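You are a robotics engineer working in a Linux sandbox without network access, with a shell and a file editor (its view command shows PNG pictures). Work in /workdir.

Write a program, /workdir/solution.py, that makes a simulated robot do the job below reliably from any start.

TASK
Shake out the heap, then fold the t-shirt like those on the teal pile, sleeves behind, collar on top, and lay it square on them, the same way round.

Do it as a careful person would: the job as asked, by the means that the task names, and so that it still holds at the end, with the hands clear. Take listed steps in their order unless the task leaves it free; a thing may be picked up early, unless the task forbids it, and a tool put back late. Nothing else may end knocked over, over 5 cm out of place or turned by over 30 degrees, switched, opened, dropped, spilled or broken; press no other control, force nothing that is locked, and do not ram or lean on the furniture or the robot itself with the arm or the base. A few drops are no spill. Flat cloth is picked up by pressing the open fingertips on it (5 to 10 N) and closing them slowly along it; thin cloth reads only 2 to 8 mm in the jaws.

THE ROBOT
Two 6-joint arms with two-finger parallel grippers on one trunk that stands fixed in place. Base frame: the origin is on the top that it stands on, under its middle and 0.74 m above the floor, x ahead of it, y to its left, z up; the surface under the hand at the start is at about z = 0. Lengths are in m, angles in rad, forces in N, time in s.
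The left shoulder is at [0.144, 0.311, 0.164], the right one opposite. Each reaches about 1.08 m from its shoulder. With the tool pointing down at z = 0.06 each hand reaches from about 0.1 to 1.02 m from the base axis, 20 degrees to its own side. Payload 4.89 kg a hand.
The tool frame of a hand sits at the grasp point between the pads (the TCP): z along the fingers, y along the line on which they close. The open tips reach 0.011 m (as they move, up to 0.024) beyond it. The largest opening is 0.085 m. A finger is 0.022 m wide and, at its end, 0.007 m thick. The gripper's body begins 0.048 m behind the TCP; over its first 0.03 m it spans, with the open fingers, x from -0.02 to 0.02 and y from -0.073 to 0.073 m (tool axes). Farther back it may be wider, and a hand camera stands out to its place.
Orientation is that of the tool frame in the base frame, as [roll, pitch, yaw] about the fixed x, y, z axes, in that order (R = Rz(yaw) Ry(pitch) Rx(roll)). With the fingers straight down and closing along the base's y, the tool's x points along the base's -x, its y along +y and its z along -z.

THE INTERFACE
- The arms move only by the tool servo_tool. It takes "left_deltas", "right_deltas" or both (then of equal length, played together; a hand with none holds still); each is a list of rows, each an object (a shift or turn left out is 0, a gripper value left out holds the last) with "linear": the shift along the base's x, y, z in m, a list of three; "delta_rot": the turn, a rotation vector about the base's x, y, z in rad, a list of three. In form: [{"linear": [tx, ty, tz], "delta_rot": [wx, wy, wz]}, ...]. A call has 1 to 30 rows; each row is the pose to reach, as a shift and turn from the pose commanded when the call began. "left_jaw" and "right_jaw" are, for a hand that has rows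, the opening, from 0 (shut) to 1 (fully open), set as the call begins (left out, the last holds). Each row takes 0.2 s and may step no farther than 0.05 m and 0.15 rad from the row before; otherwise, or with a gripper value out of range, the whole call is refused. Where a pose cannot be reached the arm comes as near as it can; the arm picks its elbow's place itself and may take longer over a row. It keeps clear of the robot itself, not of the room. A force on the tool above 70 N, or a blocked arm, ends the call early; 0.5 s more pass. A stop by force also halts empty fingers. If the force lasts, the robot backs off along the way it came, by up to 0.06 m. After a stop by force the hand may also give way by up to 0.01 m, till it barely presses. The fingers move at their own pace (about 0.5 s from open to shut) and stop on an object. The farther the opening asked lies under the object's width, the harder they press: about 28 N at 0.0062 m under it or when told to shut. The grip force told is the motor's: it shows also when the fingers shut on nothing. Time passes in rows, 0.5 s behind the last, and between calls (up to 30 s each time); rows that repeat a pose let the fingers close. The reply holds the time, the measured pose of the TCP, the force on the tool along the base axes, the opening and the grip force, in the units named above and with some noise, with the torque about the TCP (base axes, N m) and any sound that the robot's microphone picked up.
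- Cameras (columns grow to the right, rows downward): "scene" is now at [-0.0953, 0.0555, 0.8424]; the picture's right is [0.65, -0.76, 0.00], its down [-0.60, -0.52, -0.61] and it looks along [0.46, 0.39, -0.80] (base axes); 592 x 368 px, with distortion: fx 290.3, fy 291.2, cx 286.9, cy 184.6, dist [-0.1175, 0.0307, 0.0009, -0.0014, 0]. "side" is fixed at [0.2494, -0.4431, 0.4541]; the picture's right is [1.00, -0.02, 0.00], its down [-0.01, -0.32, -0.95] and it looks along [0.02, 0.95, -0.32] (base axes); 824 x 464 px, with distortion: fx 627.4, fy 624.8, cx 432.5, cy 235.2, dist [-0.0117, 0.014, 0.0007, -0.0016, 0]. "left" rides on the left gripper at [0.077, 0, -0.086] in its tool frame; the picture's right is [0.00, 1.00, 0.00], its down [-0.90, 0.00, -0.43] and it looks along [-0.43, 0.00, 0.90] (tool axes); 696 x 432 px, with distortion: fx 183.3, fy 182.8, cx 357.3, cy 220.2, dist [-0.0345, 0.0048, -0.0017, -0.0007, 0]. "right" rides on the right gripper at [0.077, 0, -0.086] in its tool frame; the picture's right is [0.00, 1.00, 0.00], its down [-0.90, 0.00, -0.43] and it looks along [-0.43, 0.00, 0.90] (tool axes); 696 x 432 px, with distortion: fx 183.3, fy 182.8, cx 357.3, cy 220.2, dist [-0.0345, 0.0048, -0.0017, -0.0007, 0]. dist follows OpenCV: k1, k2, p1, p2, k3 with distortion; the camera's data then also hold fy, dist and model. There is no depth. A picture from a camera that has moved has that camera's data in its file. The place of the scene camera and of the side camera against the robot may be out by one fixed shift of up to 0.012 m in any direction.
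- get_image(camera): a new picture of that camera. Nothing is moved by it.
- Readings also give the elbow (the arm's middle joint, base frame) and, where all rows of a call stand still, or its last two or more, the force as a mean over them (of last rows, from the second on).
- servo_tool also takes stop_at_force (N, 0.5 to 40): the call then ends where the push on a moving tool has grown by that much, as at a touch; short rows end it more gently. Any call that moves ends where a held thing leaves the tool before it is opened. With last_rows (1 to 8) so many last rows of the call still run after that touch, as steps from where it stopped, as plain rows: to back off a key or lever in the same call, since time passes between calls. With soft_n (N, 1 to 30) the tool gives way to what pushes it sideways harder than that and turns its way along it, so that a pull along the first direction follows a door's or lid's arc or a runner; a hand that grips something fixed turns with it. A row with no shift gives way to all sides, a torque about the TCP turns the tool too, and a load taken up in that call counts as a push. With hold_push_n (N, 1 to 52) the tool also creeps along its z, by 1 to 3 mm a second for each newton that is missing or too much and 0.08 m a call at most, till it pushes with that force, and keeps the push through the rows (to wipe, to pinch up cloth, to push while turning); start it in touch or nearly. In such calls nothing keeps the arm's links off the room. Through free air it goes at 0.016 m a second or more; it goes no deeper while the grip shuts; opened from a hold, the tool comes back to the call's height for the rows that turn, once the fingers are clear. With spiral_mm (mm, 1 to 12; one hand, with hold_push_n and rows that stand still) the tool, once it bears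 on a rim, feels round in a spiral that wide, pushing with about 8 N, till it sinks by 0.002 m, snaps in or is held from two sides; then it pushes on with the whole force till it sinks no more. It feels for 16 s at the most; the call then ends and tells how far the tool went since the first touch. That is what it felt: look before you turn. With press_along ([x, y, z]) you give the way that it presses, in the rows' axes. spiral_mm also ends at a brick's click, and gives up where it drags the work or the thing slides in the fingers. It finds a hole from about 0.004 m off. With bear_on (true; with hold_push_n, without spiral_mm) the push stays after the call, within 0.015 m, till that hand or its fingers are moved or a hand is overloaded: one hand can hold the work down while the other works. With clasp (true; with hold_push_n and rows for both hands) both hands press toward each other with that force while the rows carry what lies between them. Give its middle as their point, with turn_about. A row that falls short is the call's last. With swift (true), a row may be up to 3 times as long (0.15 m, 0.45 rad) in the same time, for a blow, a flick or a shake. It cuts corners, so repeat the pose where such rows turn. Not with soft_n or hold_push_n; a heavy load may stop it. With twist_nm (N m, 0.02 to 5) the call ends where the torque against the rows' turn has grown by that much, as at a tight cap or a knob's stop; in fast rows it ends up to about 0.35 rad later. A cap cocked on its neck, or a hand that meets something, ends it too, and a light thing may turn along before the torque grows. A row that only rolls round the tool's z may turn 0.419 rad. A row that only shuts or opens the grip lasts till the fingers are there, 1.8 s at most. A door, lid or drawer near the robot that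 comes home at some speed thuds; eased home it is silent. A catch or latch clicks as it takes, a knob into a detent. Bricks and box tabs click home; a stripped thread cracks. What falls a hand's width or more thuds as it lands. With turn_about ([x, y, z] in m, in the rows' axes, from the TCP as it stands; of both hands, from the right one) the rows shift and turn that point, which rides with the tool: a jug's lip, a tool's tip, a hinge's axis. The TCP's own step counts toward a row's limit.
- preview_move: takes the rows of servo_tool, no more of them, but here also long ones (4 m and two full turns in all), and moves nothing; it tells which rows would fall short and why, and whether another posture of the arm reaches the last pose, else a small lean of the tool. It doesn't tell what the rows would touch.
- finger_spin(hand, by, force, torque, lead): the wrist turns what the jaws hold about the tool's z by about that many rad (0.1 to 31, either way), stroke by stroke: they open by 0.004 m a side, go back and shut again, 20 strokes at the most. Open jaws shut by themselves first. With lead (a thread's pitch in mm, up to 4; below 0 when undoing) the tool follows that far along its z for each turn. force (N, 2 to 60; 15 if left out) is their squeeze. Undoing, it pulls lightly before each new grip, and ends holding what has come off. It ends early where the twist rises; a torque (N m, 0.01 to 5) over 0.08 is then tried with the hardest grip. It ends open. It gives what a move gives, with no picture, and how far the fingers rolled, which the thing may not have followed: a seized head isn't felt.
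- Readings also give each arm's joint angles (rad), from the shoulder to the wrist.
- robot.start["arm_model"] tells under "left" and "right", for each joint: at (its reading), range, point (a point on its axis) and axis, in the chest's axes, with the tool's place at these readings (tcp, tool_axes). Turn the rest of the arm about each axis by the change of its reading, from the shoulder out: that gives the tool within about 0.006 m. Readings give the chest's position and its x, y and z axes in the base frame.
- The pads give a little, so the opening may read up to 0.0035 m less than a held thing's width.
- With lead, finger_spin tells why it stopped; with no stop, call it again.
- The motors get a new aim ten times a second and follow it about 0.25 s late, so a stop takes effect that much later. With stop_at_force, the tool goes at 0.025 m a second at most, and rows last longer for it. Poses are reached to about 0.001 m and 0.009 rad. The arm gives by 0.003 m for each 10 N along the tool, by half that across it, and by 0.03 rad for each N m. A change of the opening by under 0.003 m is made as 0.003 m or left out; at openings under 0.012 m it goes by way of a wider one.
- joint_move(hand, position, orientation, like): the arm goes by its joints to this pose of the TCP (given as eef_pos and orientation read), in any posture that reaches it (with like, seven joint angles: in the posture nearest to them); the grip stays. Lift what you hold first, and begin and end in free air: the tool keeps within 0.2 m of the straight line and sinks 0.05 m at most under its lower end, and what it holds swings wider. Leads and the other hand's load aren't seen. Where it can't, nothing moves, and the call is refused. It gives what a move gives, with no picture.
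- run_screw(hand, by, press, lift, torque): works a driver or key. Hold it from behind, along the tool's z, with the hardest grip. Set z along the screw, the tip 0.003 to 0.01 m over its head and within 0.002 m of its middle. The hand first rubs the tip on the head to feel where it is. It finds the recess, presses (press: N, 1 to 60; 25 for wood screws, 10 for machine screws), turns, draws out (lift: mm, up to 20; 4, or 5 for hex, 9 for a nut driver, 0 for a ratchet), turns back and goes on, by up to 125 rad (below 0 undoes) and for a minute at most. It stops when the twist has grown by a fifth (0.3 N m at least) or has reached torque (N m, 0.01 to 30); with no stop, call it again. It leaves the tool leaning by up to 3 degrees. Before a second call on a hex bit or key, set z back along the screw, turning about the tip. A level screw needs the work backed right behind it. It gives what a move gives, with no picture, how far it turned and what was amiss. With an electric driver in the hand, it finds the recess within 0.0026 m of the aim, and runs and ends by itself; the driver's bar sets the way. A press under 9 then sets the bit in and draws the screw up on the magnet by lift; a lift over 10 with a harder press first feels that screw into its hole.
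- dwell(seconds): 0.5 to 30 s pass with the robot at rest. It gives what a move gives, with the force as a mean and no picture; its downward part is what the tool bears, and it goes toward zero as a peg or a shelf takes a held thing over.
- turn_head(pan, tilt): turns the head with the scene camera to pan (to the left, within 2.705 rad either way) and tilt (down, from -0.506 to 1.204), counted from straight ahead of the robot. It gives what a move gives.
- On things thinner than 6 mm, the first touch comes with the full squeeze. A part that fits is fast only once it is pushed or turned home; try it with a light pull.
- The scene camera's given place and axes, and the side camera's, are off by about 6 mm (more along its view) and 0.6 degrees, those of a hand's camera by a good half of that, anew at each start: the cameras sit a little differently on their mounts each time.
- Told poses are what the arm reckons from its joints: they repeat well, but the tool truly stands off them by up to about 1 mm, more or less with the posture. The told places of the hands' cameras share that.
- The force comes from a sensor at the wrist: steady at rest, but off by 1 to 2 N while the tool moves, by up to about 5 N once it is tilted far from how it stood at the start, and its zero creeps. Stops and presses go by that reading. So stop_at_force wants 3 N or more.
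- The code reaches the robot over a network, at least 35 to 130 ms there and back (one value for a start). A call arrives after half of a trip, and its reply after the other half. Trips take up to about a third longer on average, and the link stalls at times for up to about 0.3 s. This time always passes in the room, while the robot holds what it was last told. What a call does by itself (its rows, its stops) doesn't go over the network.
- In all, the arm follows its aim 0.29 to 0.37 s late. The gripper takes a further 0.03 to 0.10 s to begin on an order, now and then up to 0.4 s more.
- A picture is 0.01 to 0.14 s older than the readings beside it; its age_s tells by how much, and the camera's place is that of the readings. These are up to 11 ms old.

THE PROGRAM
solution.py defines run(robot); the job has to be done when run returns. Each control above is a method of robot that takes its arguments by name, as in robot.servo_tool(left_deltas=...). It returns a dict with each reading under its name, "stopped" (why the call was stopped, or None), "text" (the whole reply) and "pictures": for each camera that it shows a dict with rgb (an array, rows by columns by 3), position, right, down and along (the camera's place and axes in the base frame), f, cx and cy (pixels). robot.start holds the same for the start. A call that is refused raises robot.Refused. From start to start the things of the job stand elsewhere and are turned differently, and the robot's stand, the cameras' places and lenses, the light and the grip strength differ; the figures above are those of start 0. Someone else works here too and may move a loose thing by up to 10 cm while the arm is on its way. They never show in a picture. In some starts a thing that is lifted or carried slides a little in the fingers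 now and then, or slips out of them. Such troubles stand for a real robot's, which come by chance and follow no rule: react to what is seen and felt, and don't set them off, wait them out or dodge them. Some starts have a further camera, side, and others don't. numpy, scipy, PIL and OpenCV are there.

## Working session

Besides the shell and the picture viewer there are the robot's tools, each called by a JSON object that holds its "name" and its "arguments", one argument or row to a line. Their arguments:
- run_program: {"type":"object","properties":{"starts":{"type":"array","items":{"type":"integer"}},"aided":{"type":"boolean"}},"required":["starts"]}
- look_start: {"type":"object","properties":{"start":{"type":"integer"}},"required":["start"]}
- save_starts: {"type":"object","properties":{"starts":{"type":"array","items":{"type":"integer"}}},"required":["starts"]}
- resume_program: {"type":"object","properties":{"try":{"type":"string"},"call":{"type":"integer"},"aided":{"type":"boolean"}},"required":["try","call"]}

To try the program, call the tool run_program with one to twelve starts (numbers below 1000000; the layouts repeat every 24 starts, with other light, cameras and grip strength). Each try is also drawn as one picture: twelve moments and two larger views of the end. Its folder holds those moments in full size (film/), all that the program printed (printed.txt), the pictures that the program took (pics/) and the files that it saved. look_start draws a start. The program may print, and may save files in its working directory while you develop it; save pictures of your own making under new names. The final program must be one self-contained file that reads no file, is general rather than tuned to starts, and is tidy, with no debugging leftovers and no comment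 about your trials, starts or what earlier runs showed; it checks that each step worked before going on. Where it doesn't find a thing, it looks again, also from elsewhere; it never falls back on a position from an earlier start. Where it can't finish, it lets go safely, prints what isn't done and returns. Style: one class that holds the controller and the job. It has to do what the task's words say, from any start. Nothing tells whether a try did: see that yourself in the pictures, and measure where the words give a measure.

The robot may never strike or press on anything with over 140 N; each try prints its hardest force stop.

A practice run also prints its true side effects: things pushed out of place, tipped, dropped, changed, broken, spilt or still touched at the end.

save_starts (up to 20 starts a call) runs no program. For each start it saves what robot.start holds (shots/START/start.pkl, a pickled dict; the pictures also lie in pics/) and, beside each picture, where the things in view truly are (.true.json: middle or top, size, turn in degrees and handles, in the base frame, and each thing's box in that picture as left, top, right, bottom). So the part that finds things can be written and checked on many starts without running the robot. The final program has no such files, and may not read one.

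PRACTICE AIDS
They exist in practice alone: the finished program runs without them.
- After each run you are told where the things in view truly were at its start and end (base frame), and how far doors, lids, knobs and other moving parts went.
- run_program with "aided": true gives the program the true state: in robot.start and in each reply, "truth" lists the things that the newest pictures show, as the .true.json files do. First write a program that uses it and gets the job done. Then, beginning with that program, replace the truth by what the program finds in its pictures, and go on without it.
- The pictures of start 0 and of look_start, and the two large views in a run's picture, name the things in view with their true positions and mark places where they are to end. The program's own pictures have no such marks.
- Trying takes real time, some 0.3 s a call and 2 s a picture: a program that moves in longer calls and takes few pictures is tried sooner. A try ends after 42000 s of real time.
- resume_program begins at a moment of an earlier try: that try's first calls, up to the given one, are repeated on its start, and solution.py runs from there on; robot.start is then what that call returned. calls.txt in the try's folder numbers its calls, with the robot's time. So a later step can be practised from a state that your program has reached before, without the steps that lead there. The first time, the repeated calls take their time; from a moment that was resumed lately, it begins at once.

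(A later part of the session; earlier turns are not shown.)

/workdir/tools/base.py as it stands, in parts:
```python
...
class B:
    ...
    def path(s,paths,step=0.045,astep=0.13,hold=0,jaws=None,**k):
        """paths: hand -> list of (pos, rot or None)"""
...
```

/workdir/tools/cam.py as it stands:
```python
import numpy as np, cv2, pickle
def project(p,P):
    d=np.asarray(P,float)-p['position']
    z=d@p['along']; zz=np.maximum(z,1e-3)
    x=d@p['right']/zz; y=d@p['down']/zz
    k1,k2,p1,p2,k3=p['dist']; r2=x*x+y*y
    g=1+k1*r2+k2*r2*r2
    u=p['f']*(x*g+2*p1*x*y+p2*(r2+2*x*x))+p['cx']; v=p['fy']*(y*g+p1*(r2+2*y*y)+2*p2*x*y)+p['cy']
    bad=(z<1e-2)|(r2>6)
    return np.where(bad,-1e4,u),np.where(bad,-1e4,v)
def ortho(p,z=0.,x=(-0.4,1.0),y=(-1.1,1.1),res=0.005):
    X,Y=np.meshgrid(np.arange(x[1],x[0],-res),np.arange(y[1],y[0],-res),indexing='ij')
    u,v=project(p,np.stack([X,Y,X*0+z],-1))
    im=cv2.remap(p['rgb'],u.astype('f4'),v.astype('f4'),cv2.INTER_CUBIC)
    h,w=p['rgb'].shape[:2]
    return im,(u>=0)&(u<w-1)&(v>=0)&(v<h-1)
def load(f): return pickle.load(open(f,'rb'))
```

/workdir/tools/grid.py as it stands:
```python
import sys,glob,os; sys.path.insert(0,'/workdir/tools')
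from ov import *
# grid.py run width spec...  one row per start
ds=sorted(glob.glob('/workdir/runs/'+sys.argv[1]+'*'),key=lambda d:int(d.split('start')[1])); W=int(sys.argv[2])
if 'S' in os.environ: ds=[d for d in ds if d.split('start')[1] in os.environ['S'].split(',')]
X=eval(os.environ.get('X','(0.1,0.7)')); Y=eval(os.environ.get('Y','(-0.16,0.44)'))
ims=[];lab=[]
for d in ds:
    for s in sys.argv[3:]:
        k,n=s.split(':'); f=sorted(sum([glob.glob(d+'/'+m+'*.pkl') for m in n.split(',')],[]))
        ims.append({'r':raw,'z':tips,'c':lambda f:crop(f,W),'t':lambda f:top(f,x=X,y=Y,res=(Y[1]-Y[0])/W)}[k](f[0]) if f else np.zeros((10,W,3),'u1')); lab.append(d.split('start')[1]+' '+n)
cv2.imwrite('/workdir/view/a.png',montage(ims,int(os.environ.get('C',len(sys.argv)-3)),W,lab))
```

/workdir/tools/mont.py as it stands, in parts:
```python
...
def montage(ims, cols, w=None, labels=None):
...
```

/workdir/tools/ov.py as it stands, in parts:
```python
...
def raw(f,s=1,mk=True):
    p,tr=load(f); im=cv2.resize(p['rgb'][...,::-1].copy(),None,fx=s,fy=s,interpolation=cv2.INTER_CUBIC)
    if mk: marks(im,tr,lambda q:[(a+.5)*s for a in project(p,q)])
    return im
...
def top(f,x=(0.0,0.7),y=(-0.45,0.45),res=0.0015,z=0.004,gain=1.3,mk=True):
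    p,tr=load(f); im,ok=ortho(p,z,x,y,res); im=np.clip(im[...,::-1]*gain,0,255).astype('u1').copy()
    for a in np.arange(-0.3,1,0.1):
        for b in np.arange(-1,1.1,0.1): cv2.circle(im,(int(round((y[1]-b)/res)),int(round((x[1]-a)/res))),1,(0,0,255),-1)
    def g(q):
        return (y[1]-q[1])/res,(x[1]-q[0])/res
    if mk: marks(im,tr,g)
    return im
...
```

View /workdir/view/a.png

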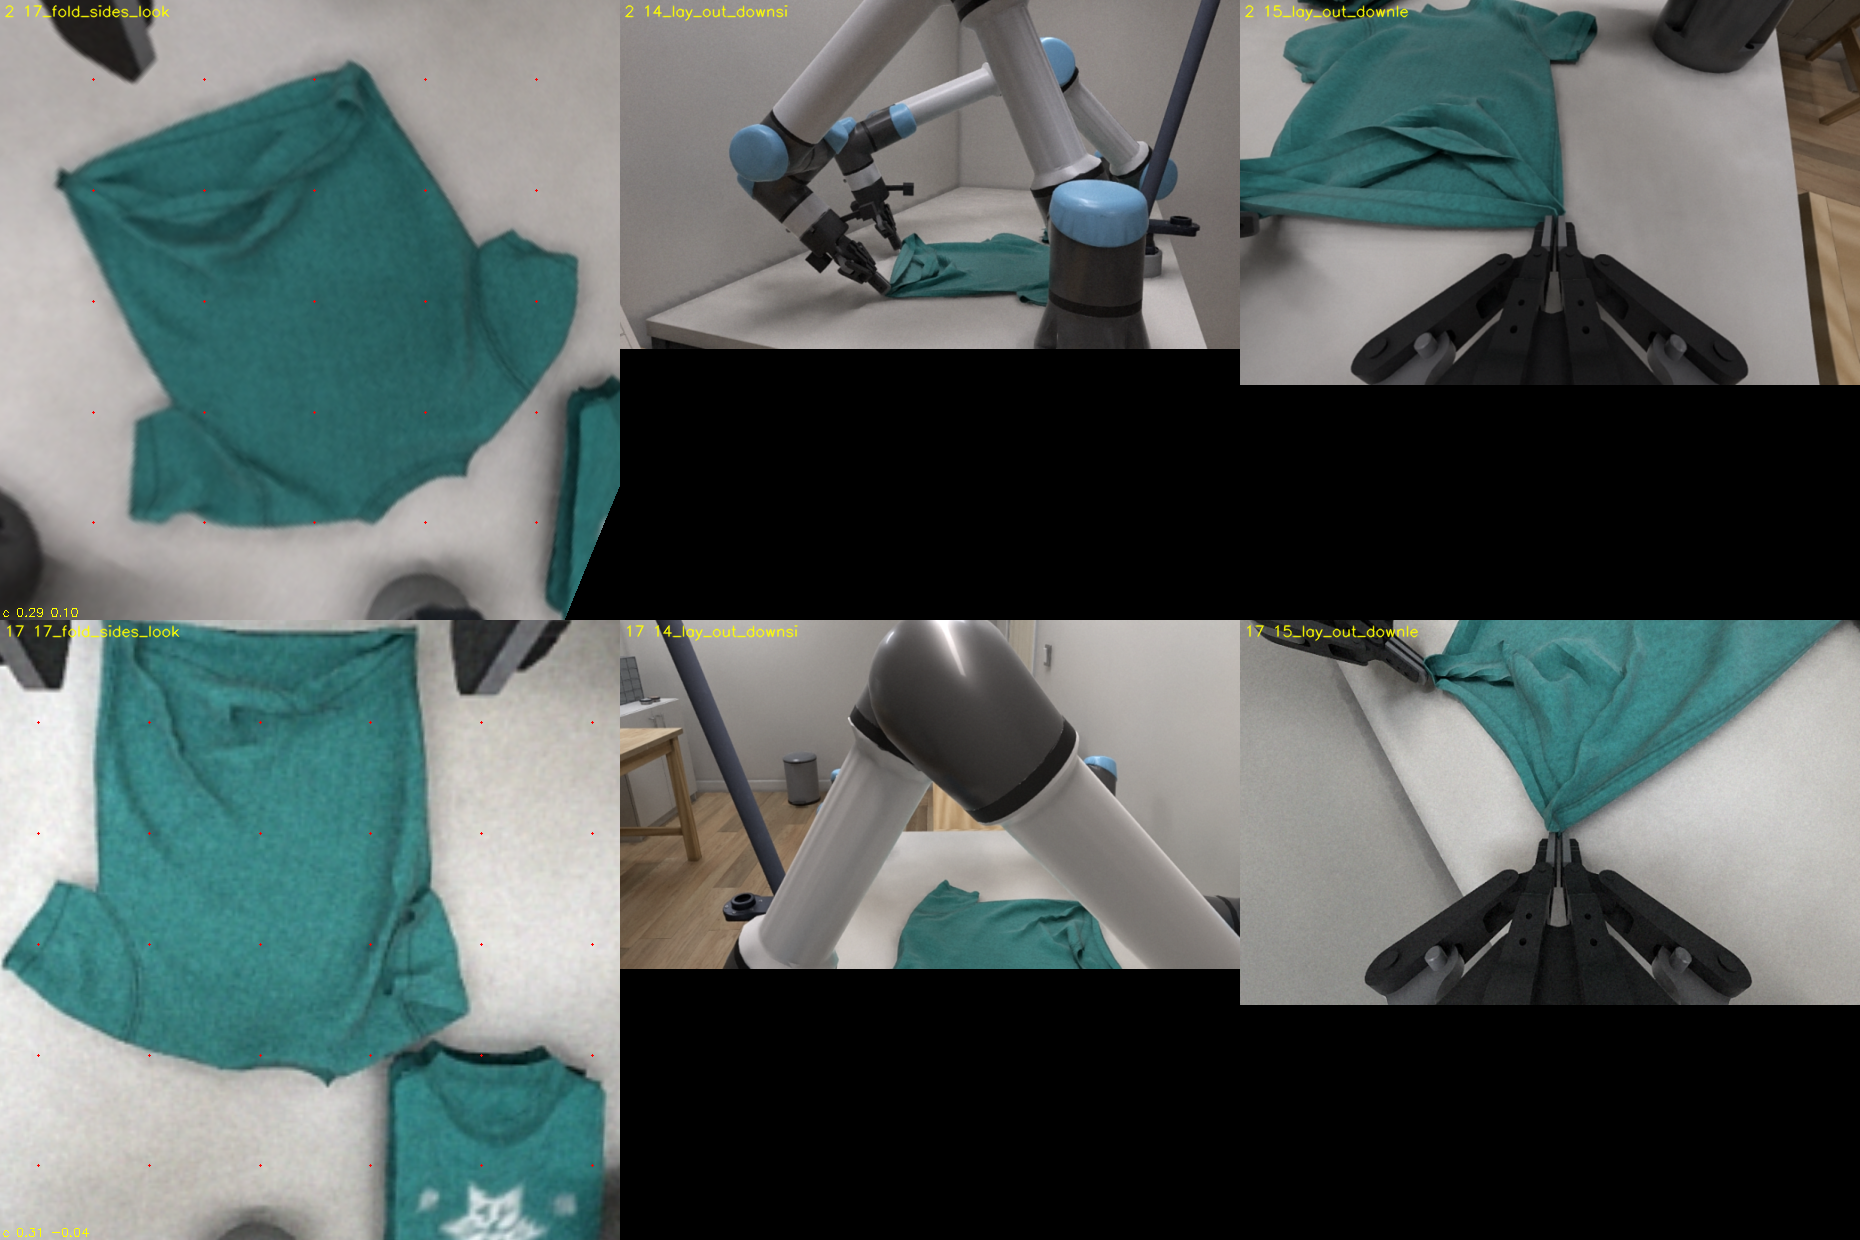

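```bash
cd /workdir; sed -n '/^def grab/,/^def run/p' runs/018_start68/solution.py; ls runs/018_start68 | tr '\n' ' '; C=6 X='(0.08,0.68)' Y='(-0.16,0.44)' python3 tools/grid.py 018 320 t:c_ t:d_ t:g_end 2>&1 | tail -3
```

```text
def grab(b,pts,jaw=0.7):
    b.go(**{h:([p[0],p[1],0.12],R) for h,(p,R) in pts.items()},jaws={h:jaw for h in pts})
    b.go(**{h:([p[0],p[1],0.031],R) for h,(p,R) in pts.items()})
    b.pinch(list(pts))
def release(b,hs=HANDS,side=(0,0,0)):
    b.path({h:[(None,None),(None,None),(b.pos(h)-0.04*b.rot(h)[:,2],None),(b.pos(h)+[0,0,0.12]+np.array(side),None)] for h in hs},jaws={h:0.3 for h in hs})
def look(b,name,x=0.35,y=0.14,z=0.33):
    b.go(left=([x,y,z],down()),right=([0.45,-0.3,0.3],down()),jaws={'left':1})
    p=b.pic('left',name); t=[t for t in b.r.get_image(camera='left')['truth'] if 'neck' in t][0]
    return cloth_pts(p,None),t
def carry(b,l,w,RL,RR,y=0.14,**k):
    a={'left':[],'right':[]}
    for q in l:
        R=ry(q[2] if len(q)>2 else 0.)
        a['left'].append(tcp([q[0],y+w,q[1]],R@RL)); a['right'].append(tcp([q[0],y-w,q[1]],R@RR))
    b.path(a,**k)
def fold(b,pts,o,n,short):
    # o: point on fold line, n: outward normal
    R0=down(np.arctan2(n[1],n[0])-np.sign(n[1])*np.pi/2); ax=np.cross([0,0,1],[-n[0],-n[1],0])
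    grab(b,{h:(p,R0) for h,p in pts.items()})
    paths={}
    for h,p in pts.items():
        r=(p-o)@n; l=[]
        for a in np.linspace(0,np.pi,9)[1:]:
            R=Rot.from_rotvec(ax*0.6*a/np.pi).as_matrix()@R0
            rr=r-short[h]*a/np.pi
            l.append(tcp(np.r_[p-r*n+rr*np.cos(a)*n,0.003+0.75*r*np.sin(a)+0.012*a/np.pi],R))
        paths[h]=l
    b.path(paths); release(b)

def press(b,hs,push=7.,jaw=None):
    kw={}
    for h in hs:
        kw[h+'_deltas']=[{}]
        if jaw is not None: kw[h+'_jaw']=jaw
    return b.call('servo_tool',hold_push_n=push,**kw)
def cuff(b,h,k):
    for i in range(4):
        q=np.array(b.shirt()['own_corners'][k]); c=np.array(b.shirt()['centre']); d=(c-q)[:2]; q[:2]+=0.012*d/np.linalg.norm(d)
        b.path({h:[([q[0],q[1],0.12],down()),([q[0],q[1],0.032],down())]},jaws={h:0.5}); press(b,[h]); press(b,[h],jaw=0.)
        if b.last[h+'_grip_width']>0.001: return
def lay1(b):
    b.call('turn_head',pan=0.0,tilt=0.95)
    c=np.array(b.shirt()['own_corners']); p=c[2]; q=c[3]
    b.go(left=([0.42,0.45,0.35],down()),right=([p[0],p[1],0.15],down()))
    cuff(b,'right',2)
    b.go(right=([p[0]+0.1,p[1]-0.15,0.15],down()),left=([q[0]+0.05,q[1],0.2],down()))
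    cuff(b,'left',3)
    b.go(left=([0.38,0.31,0.4],down()),right=([0.38,-0.11,0.4],down()))
    carry(b,[(0.28,0.36),(0.28,0.29),(0.4,0.17),(0.62,0.04)],0.232,down(),down(),y=0.11)
    release(b)
G={}
def easy(h,tip,R):
    for t in (0,0.15,-0.15,0.3,-0.3,0.45,-0.45,0.6,-0.6):
        Q=R@ry(t); P=np.array(tip)-0.024*Q[:,2]; q,_,_=chain(h,P,Q); W=P-0.242*Q[:,2]
        if q[2]<2.65 and np.hypot(W[0]-0.06,abs(W[1])-0.42)>0.19 and 0.5<q[4]<2.6: return Q
    return R
def grab(b,pts,inw):
    todo=dict(pts); out={}
    for i in range(3):
        T={h:(np.array(p)+0.006*i*np.array(inw[h]),easy(h,[p[0],p[1],0.],R)) for h,(p,R) in todo.items()}
        if i: b.path({h:[(b.pos(h)+[0,0,0.03],None)] for h in T},jaws={h:0.7 for h in T})
        b.path({h:[tcp([*p,0.07],R),tcp([*p,0.008+0.011*abs(R[2,0])],R)] for h,(p,R) in T.items()},jaws={h:0.7 for h in T})
        for j in (0.5,0.33,0.17,0.):
            kw={}
            for h in T: kw[h+'_deltas']=[{}]; kw[h+'_jaw']=j
            if j or not G['quick']: kw.update(hold_push_n=7.,press_along=[0,0,-1])
            b.call('servo_tool',**kw)
        print('PINCH',i,G['quick'],{h:(b.last[h+'_grip_width'],round(T[h][1][2,0],2)) for h in T})
        todo={h:pts[h] for h in T if b.last[h+'_grip_width']<0.001}
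        if not todo: break
def wipe(b,d,hs=HANDS):
    kw={}
    for h in hs: kw[h+'_deltas']=[{}]; kw[h+'_jaw']=0.25
    b.call('servo_tool',hold_push_n=3.,press_along=[0,0,-1],**kw)
    b.path({h:[(b.pos(h)+np.r_[d,0],None)] for h in hs},step=0.01,hold_push_n=3.,press_along=[0,0,-1])
    b.path({h:[(b.pos(h)+[0,0,0.12],None)] for h in hs})
def unpinch(b,hs=HANDS):
    kw={}
    for h in hs: kw[h+'_deltas']=[{}]*3
    b.call('servo_tool',hold_push_n=4.,press_along=[0,0,-1],**kw)
    for h in hs: kw[h+'_deltas']=[{}]; kw[h+'_jaw']=0.55
    b.call('servo_tool',hold_push_n=4.,press_along=[0,0,-1],**kw)
    b.path({h:[(b.pos(h)+[0,0,0.12],None)] for h in hs})
def fold(b,pts,o,n,short):
    R0=down(np.arctan2(n[1],n[0])-np.sign(n[1])*np.pi/2); ax=np.cross([0,0,1],[-n[0],-n[1],0])
    grab(b,{h:(p,R0) for h,p in pts.items()},{h:-n for h in pts})
    paths={}
    for h,p in pts.items():
        r=(p-o)@n; l=[]; R1=b.rot(h)
        for a in np.linspace(0,np.pi,9)[1:]:
            R=Rot.from_rotvec(ax*0.6*a/np.pi).as_matrix()@R1
            rr=r-short[h]*a/np.pi
            l.append(tcp(np.r_[p-r*n+rr*np.cos(a)*n,0.003+0.75*r*np.sin(a)+0.012*a/np.pi],R))
        paths[h]=l
    b.path(paths); release(b)
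RL=down(-np.pi/2); RR=down(np.pi/2); Y=0.145
def lay2(b,across):
    P,t=look(b,'a_lay1'); c=np.array(t['own_corners'])[:2,:2]; c=c[np.argsort(-c[:,1])]
    e=(c[0]-c[1])/np.linalg.norm(c[0]-c[1]); f=np.array([e[1],-e[0]]); T=rz(np.arctan2(f[1],f[0]))
    b.go(left=([0.35,0.28,0.15],down()),right=([0.35,-0.06,0.15],down()))
    if across:
        A=C=down(); R=T@ry(-0.5)@down(); grab(b,{'left':(c[0]-0.02*e+0.016*f,R),'right':(c[1]+0.02*e+0.016*f,R)},{'left':-e,'right':e})
    else:
        A,C=RL,RR; grab(b,{'left':(c[0]-0.018*e+0.02*f,T@RL),'right':(c[1]+0.018*e+0.02*f,T@RR)},{'left':f,'right':f})
    w=np.linalg.norm(b.pos('left')-b.pos('right'))/2+0.003
    carry(b,[(0.42,0.25),(0.36,0.48,0.2)],w,A,C,y=Y)
    b.pic('side','b_hang')
    carry(b,[(0.13,0.49,0.6),(0.13,0.43,0.6),(0.28,0.27,0.4),(0.47,0.10,0.2),(0.57,0.03,0.1),(0.61,0.012,0.)],w,A,C,y=Y)
    release(b)
def sides(b):
    for sg in (1,-1):
        P,t=look(b,'c_side%d'%(1-sg),x=0.4)
        if sg==1:
            c=np.array(t['own_corners'])[:2,:2]; c=c[np.argsort(-c[:,1])]; m=c.mean(0); nk=np.array(t['neck'][:2])
            u=(m-nk)/np.linalg.norm(m-nk); e=np.array([-u[1],u[0]])
        n=sg*e; s=(P-m)@n; a=(P-m)@u
        k=np.argmax(s-0.3*a); sl=P[k]+0.012*u-0.024*n
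        k=np.argmax(s+a); hm=P[k]-0.018*u-0.02*n
        if sg==1: b.go(left=([0.33,0.3,0.25],down()),right=([0.55,0.0,0.25],down())); pts={'left':sl,'right':hm}; sh={'left':0.012,'right':0.005}
        else: b.go(left=([0.55,0.14,0.25],down()),right=([0.31,-0.1,0.25],down())); pts={'left':hm,'right':sl}; sh={'right':0.012,'left':0.005}
        fold(b,pts,m+0.092*n,n,sh)
    P,t=look(b,'d_strip',x=0.4)
    return P,m,u,e
def endpts(P,m,u,e,sgn,inset,depth):
    s=(P-m)@e; a=(P-m)@u*sgn; out=[]
    near=a>a.max()-0.07
    for sg in (1,-1):
        y=(s[near]*sg).max()-inset; k=np.abs(s*sg-y)<0.004
        out.append(m+sg*y*e+sgn*(a[k].max()-depth)*u)
    return out
def axis(P):
    m=P.mean(0); (_,_),(w,h),an=cv2.minAreaRect((P*1000).astype('f4')); an=np.radians((an+45)%90-45)
    u=np.array([np.cos(an),np.sin(an)]); return m,u,np.array([-u[1],u[0]])
def take(b,P,sgn,across=False,tilt=0.):
    m,u,e=axis(P); T=rz(np.arctan2(u[1],u[0]))
    pl,pr=endpts(P,m,u,e,sgn,0.02 if across else 0.018,0.016 if across else 0.02)
    A,C=(down(),down()) if across else (RL,RR)
    b.go(left=([pl[0]+0.05,pl[1]+0.03,0.2],A),right=([pr[0]+0.05,pr[1]-0.03,0.2],C))
    grab(b,{'left':(pl,T@ry(tilt)@A),'right':(pr,T@ry(tilt)@C)},{'left':-e if across else -sgn*u,'right':e if across else -sgn*u})
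    return np.linalg.norm(pl-pr)/2+0.002,(pl+pr)/2,A,C
def drape(b,w,A,C,T,end,low=0.02):
    x=end-0.2
    carry(b,[(end,0.44),(end-0.005,0.39),(end-0.035,0.35),(x-0.015,0.19),(x+0.045,0.18,T*.3),(x+0.105,0.15,T*.6),(x+0.165,0.095,T*.9),(end,low,T)],w,A,C,y=Y)
def run(robot):
a_lay1.pkl b_hang.pkl c_side0.pkl c_side2.pkl calls.txt d_strip.pkl e_hang.pkl f_down.pkl film film.png g_end.pkl h_end.pkl log.txt pics printed.txt solution.py 
```

```bash
cd /workdir; C=6 X='(0.08,0.68)' Y='(-0.16,0.44)' python3 tools/grid.py 018 320 t:c_side0 t:d_ t:g_end; for r in 011 012 013; do echo == $r; sed -n '/^def run/,$p' runs/${r}_start20/solution.py; done
```

```text
== 011
def run(robot):
    b=B(robot)
    b.go(right=([0.26,-0.15,0.15],None))
    b.go(left=([0.50,0.21,0.12],down()),right=([0.478,-0.075,0.12],down()),jaws={'left':0.5,'right':0.5})
    b.go(left=([0.50,0.21,0.03],down()),right=([0.478,-0.075,0.03],down()))
    b.pic('left'); b.pic('right')
    b.pinch(['left','right'])
    b.pic('left'); b.pic('right')
    def two(x,z,w=0.143,y=0.14): return ([x,y+w,z],None),([x,y-w,z],None)
    def seq(l):
        a=[two(*q) for q in l]; return {'left':[q[0] for q in a],'right':[q[1] for q in a]}
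    b.path(seq([(0.45,0.25,0.143,0.08),(0.36,0.52)]))
    b.pic('scene'); b.pic('side')
    b.path(seq([(0.36,0.62),(0.36,0.62),(0.36,0.50),(0.36,0.50),(0.36,0.62),(0.36,0.62),(0.36,0.50),(0.36,0.50)]),step=0.14,swift=True)
    b.pic('scene'); b.pic('side')
    b.path(seq([(0.2,0.52),(0.2,0.46),(0.33,0.30),(0.50,0.12),(0.62,0.035)]))
    b.path(seq([(0.62,0.035),(0.62,0.04),(0.58,0.2),(0.42,0.4,0.45,0.)]),jaws={'left':0.4,'right':0.4})
    b.pic('scene')
    b.go(left=([0.33,0.14,0.35],down()),jaws={'left':1.})
    b.pic('left')
== 012
def run(robot):
    b=B(robot)
    b.go(left=([0.33,0.3,0.25],down()),right=([0.55,0.0,0.25],down()))
    fold(b,{'left':(0.315,0.325),'right':(0.615,0.28)},0.225,1,'a')
    b.go(left=([0.55,0.14,0.25],down()),right=([0.31,-0.1,0.25],down()))
    fold(b,{'right':(0.31,-0.055),'left':(0.62,-0.005)},0.042,-1,'b')
    b.pic('side')
== 013
def run(robot):
    b=B(robot)
    RL=down(-np.pi/2); RR=down(np.pi/2)
    b.go(left=([0.3,0.25,0.2],RL),right=([0.3,-0.05,0.2],RR),jaws={'left':0.45,'right':0.45})
    t=time.time()
    r=robot.preview_move(left_deltas=[{'linear':[-0.08,-0.05,-0.17]}],right_deltas=[{'linear':[-0.085,0.12,-0.17]}]); print(time.time()-t,r)
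    r=robot.preview_move(left_deltas=[{'linear':[-0.08,-0.05,-0.17]},{'linear':[-0.08,-0.1,-0.17]}],right_deltas=[{'linear':[-0.085,0.12,-0.17]},{'linear':[-0.085,0.15,-0.17]}]); print(time.time()-t,r['text'])
    b.path({'left':[([0.226,0.2,0.1],None),([0.226,0.2,0.031],None)],'right':[([0.222,0.072,0.1],None),([0.222,0.072,0.031],None)]})
    b.pic('left'); b.pic('right')
    b.pinch(['left','right'])
    def two(x,z,pit=0.,w=0.064,y=0.136):
        R=ry(pit); o=np.array([x,y,z])-0.024*(R@[0,0,-1])
        return (o+[0,w,0],R@RL),(o-[0,w,0],R@RR)
    def seq(l):
        a=[two(*q) for q in l]; return {'left':[q[0] for q in a],'right':[q[1] for q in a]}
    b.path(seq([(0.25,0.12),(0.35,0.28),(0.55,0.42),(0.55,0.47)]),hold=3)
    b.pic('scene'); b.pic('side')
    b.path(seq([(0.55,0.42),(0.52,0.38),(0.33,0.215)]))
    b.pic('scene'); b.pic('side')
    b.path(seq([(0.37,0.2,0.2),(0.43,0.165,0.4),(0.5,0.1,0.6),(0.54,0.025,0.7)]))
    b.pic('scene'); b.pic('side')
    b.path({h:[(None,None),(None,None),(b.pos(h)-0.04*b.rot(h)[:,2],None),(b.pos(h)+[0,0,0.15],None)] for h in HANDS},jaws={'left':0.3,'right':0.3})
    b.go(left=([0.42,0.14,0.25],down()),right=([0.45,-0.25,0.3],down()),jaws={'left':1})
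    b.pic('left'); b.pic('side')
```

View /workdir/view/a.png

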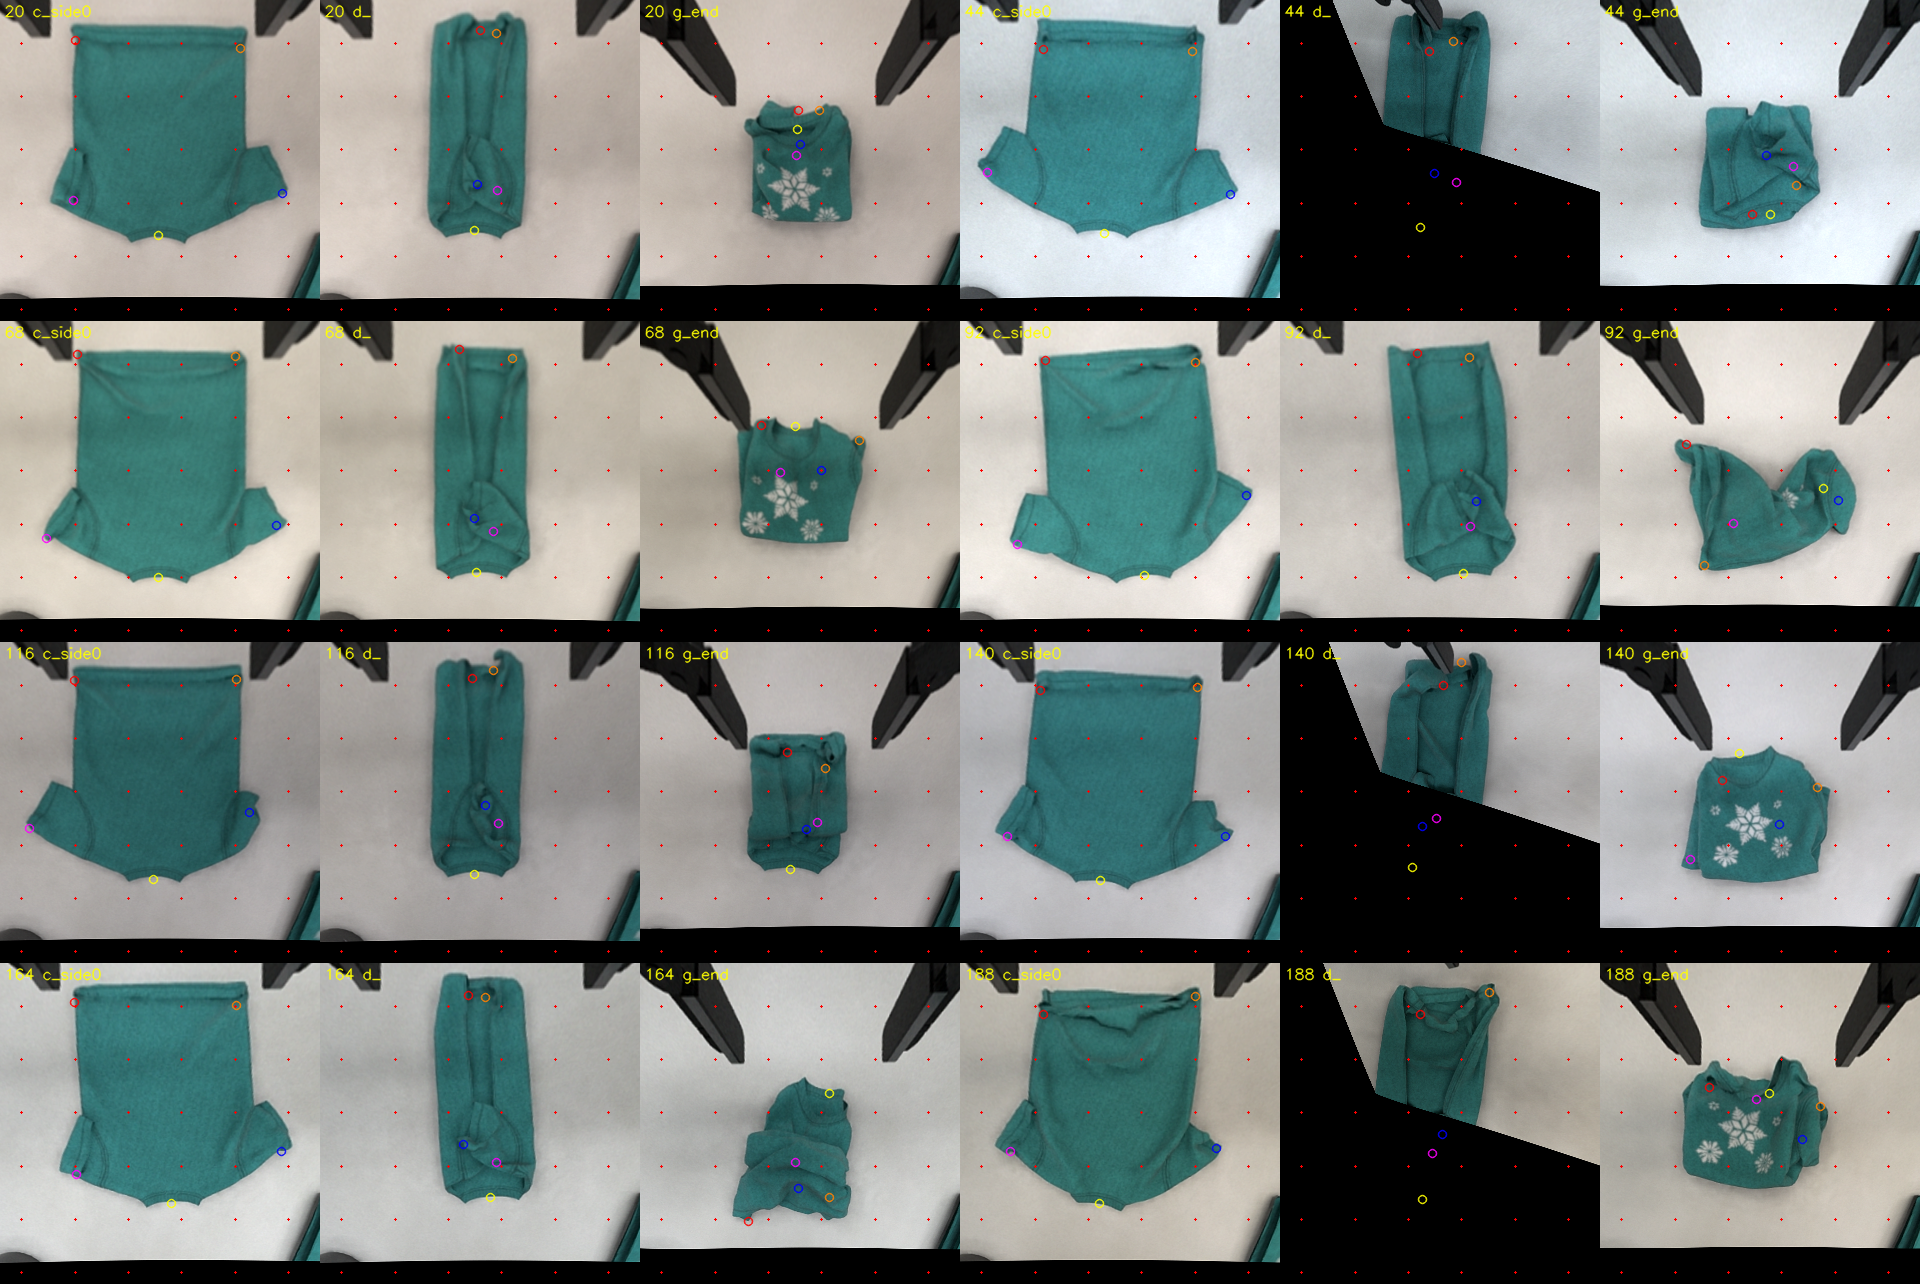

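```bash
cd /workdir; sed -n '/^def run/,$p' runs/016_start44/solution.py; ls runs/016_start44 runs/011_start20 | tr '\n' ' '; python3 - <<'E'
import sys,glob,os; sys.path.insert(0,'/workdir/tools')
from ov import *
ims=[];lab=[]
for d in sorted(glob.glob('/workdir/runs/016*'),key=lambda d:int(d.split('start')[1]))+['/workdir/runs/011_start20']:
    fs=sorted(glob.glob(d+'/*.pkl'))
    for f in (fs[-4:] if '016' in d else fs[-5:-1:2]+fs[-1:]):
        p=load(f)[0]; hand=p['rgb'].shape[1]==696
        ims.append(top(f,x=(0.08,0.68),y=(-0.16,0.44),res=0.6/300) if hand else raw(f)); lab.append(d.split('start')[1]+' '+os.path.basename(f)[:-4])
cv2.imwrite('/workdir/view/a.png',montage(ims,6,300,lab))
E
```

```text
def run(robot):
    b=B(robot); v=(int(os.getcwd().split('start')[-1])-20)//24%6; print('variant',v)
    to_flat(b,v!=5)
    P,m,u,e=sides(b); th=np.arctan2(u[1],u[0])
    RL=down(-np.pi/2); RR=down(np.pi/2)
    if v in (0,1,2,5):
        if v==1: RL=down(-np.pi/2-0.45); RR=down(np.pi/2+0.45)
        if v==2: RL=RR=down()
        pl,pr=endpts(P,m,u,e,-1,0.02 if v==2 else 0.016,0.013 if v==2 else 0.021); w=np.linalg.norm(pl-pr)/2
        grab(b,{'left':(pl,rz(th)@RL),'right':(pr,rz(th)@RR)},0.6 if v==2 else 0.7)
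        carry(b,[(0.27,0.12),(0.36,0.28),(0.46,0.40),(0.46,0.44)],w,RL,RR,hold=2)
        b.pic('side','e_hang'); b.pic('scene','e_hang2')
        T=1.0 if v in(1,2) else 0.6
        carry(b,[(0.45,0.39),(0.42,0.35),(0.23,0.19),(0.29,0.18,T*.3),(0.35,0.15,T*.6),(0.41,0.095,T*.9),(0.445,0.025,T)],w,RL,RR)
        b.pic('side','f_down'); release(b)
    else:
        pl,pr=endpts(P,m,u,e,1,0.02,0.02); w=np.linalg.norm(pl-pr)/2; x0=(pl[0]+pr[0])/2; y=(pl[1]+pr[1])/2
        grab(b,{'left':(pl,rz(th)@RL),'right':(pr,rz(th)@RR)})
        r=0.18; carry(b,[(x0-r+r*np.cos(a),0.005+0.02*a/np.pi+0.8*r*np.sin(a),-0.6*a/np.pi) for a in np.linspace(0,np.pi,9)[1:]],w,RL,RR,y=y)
        release(b); P,t=look(b,'e_packet',0.3,0.14,0.25)
        sgn=1 if v==3 else -1
        pl,pr=endpts(P,m,u,e,sgn,0.02,0.022); w=np.linalg.norm(pl-pr)/2; x0=(pl[0]+pr[0])/2
        grab(b,{'left':(pl,rz(th)@RL),'right':(pr,rz(th)@RR)})
        if v==3: carry(b,[(x0-0.06,0.13),(0.3,0.26),(0.5,0.26),(0.5,0.2),(0.38,0.11,-0.3),(0.28,0.02,-0.6)],w,RL,RR)
        else: carry(b,[(x0+0.06,0.13),(0.36,0.26),(0.24,0.26),(0.24,0.2),(0.35,0.11,0.3),(0.45,0.02,0.6)],w,RL,RR)
        b.pic('side','f_down'); release(b)
    look(b,'g_end',0.33,0.14,0.2); b.pic('side','h_end')
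runs/011_start20: 00_left.pkl 01_right.pkl 02_left.pkl 03_right.pkl 04_scene.pkl 05_side.pkl 06_scene.pkl 07_side.pkl 08_scene.pkl 09_left.pkl calls.txt film film.png log.txt pics printed.txt solution.py  runs/016_start44: a_lay1.pkl b_hang.pkl c_side0.pkl c_side2.pkl calls.txt d_strip.pkl e_hang.pkl e_hang2.pkl f_down.pkl film film.png g_end.pkl h_end.pkl log.txt pics printed.txt solution.py 
```

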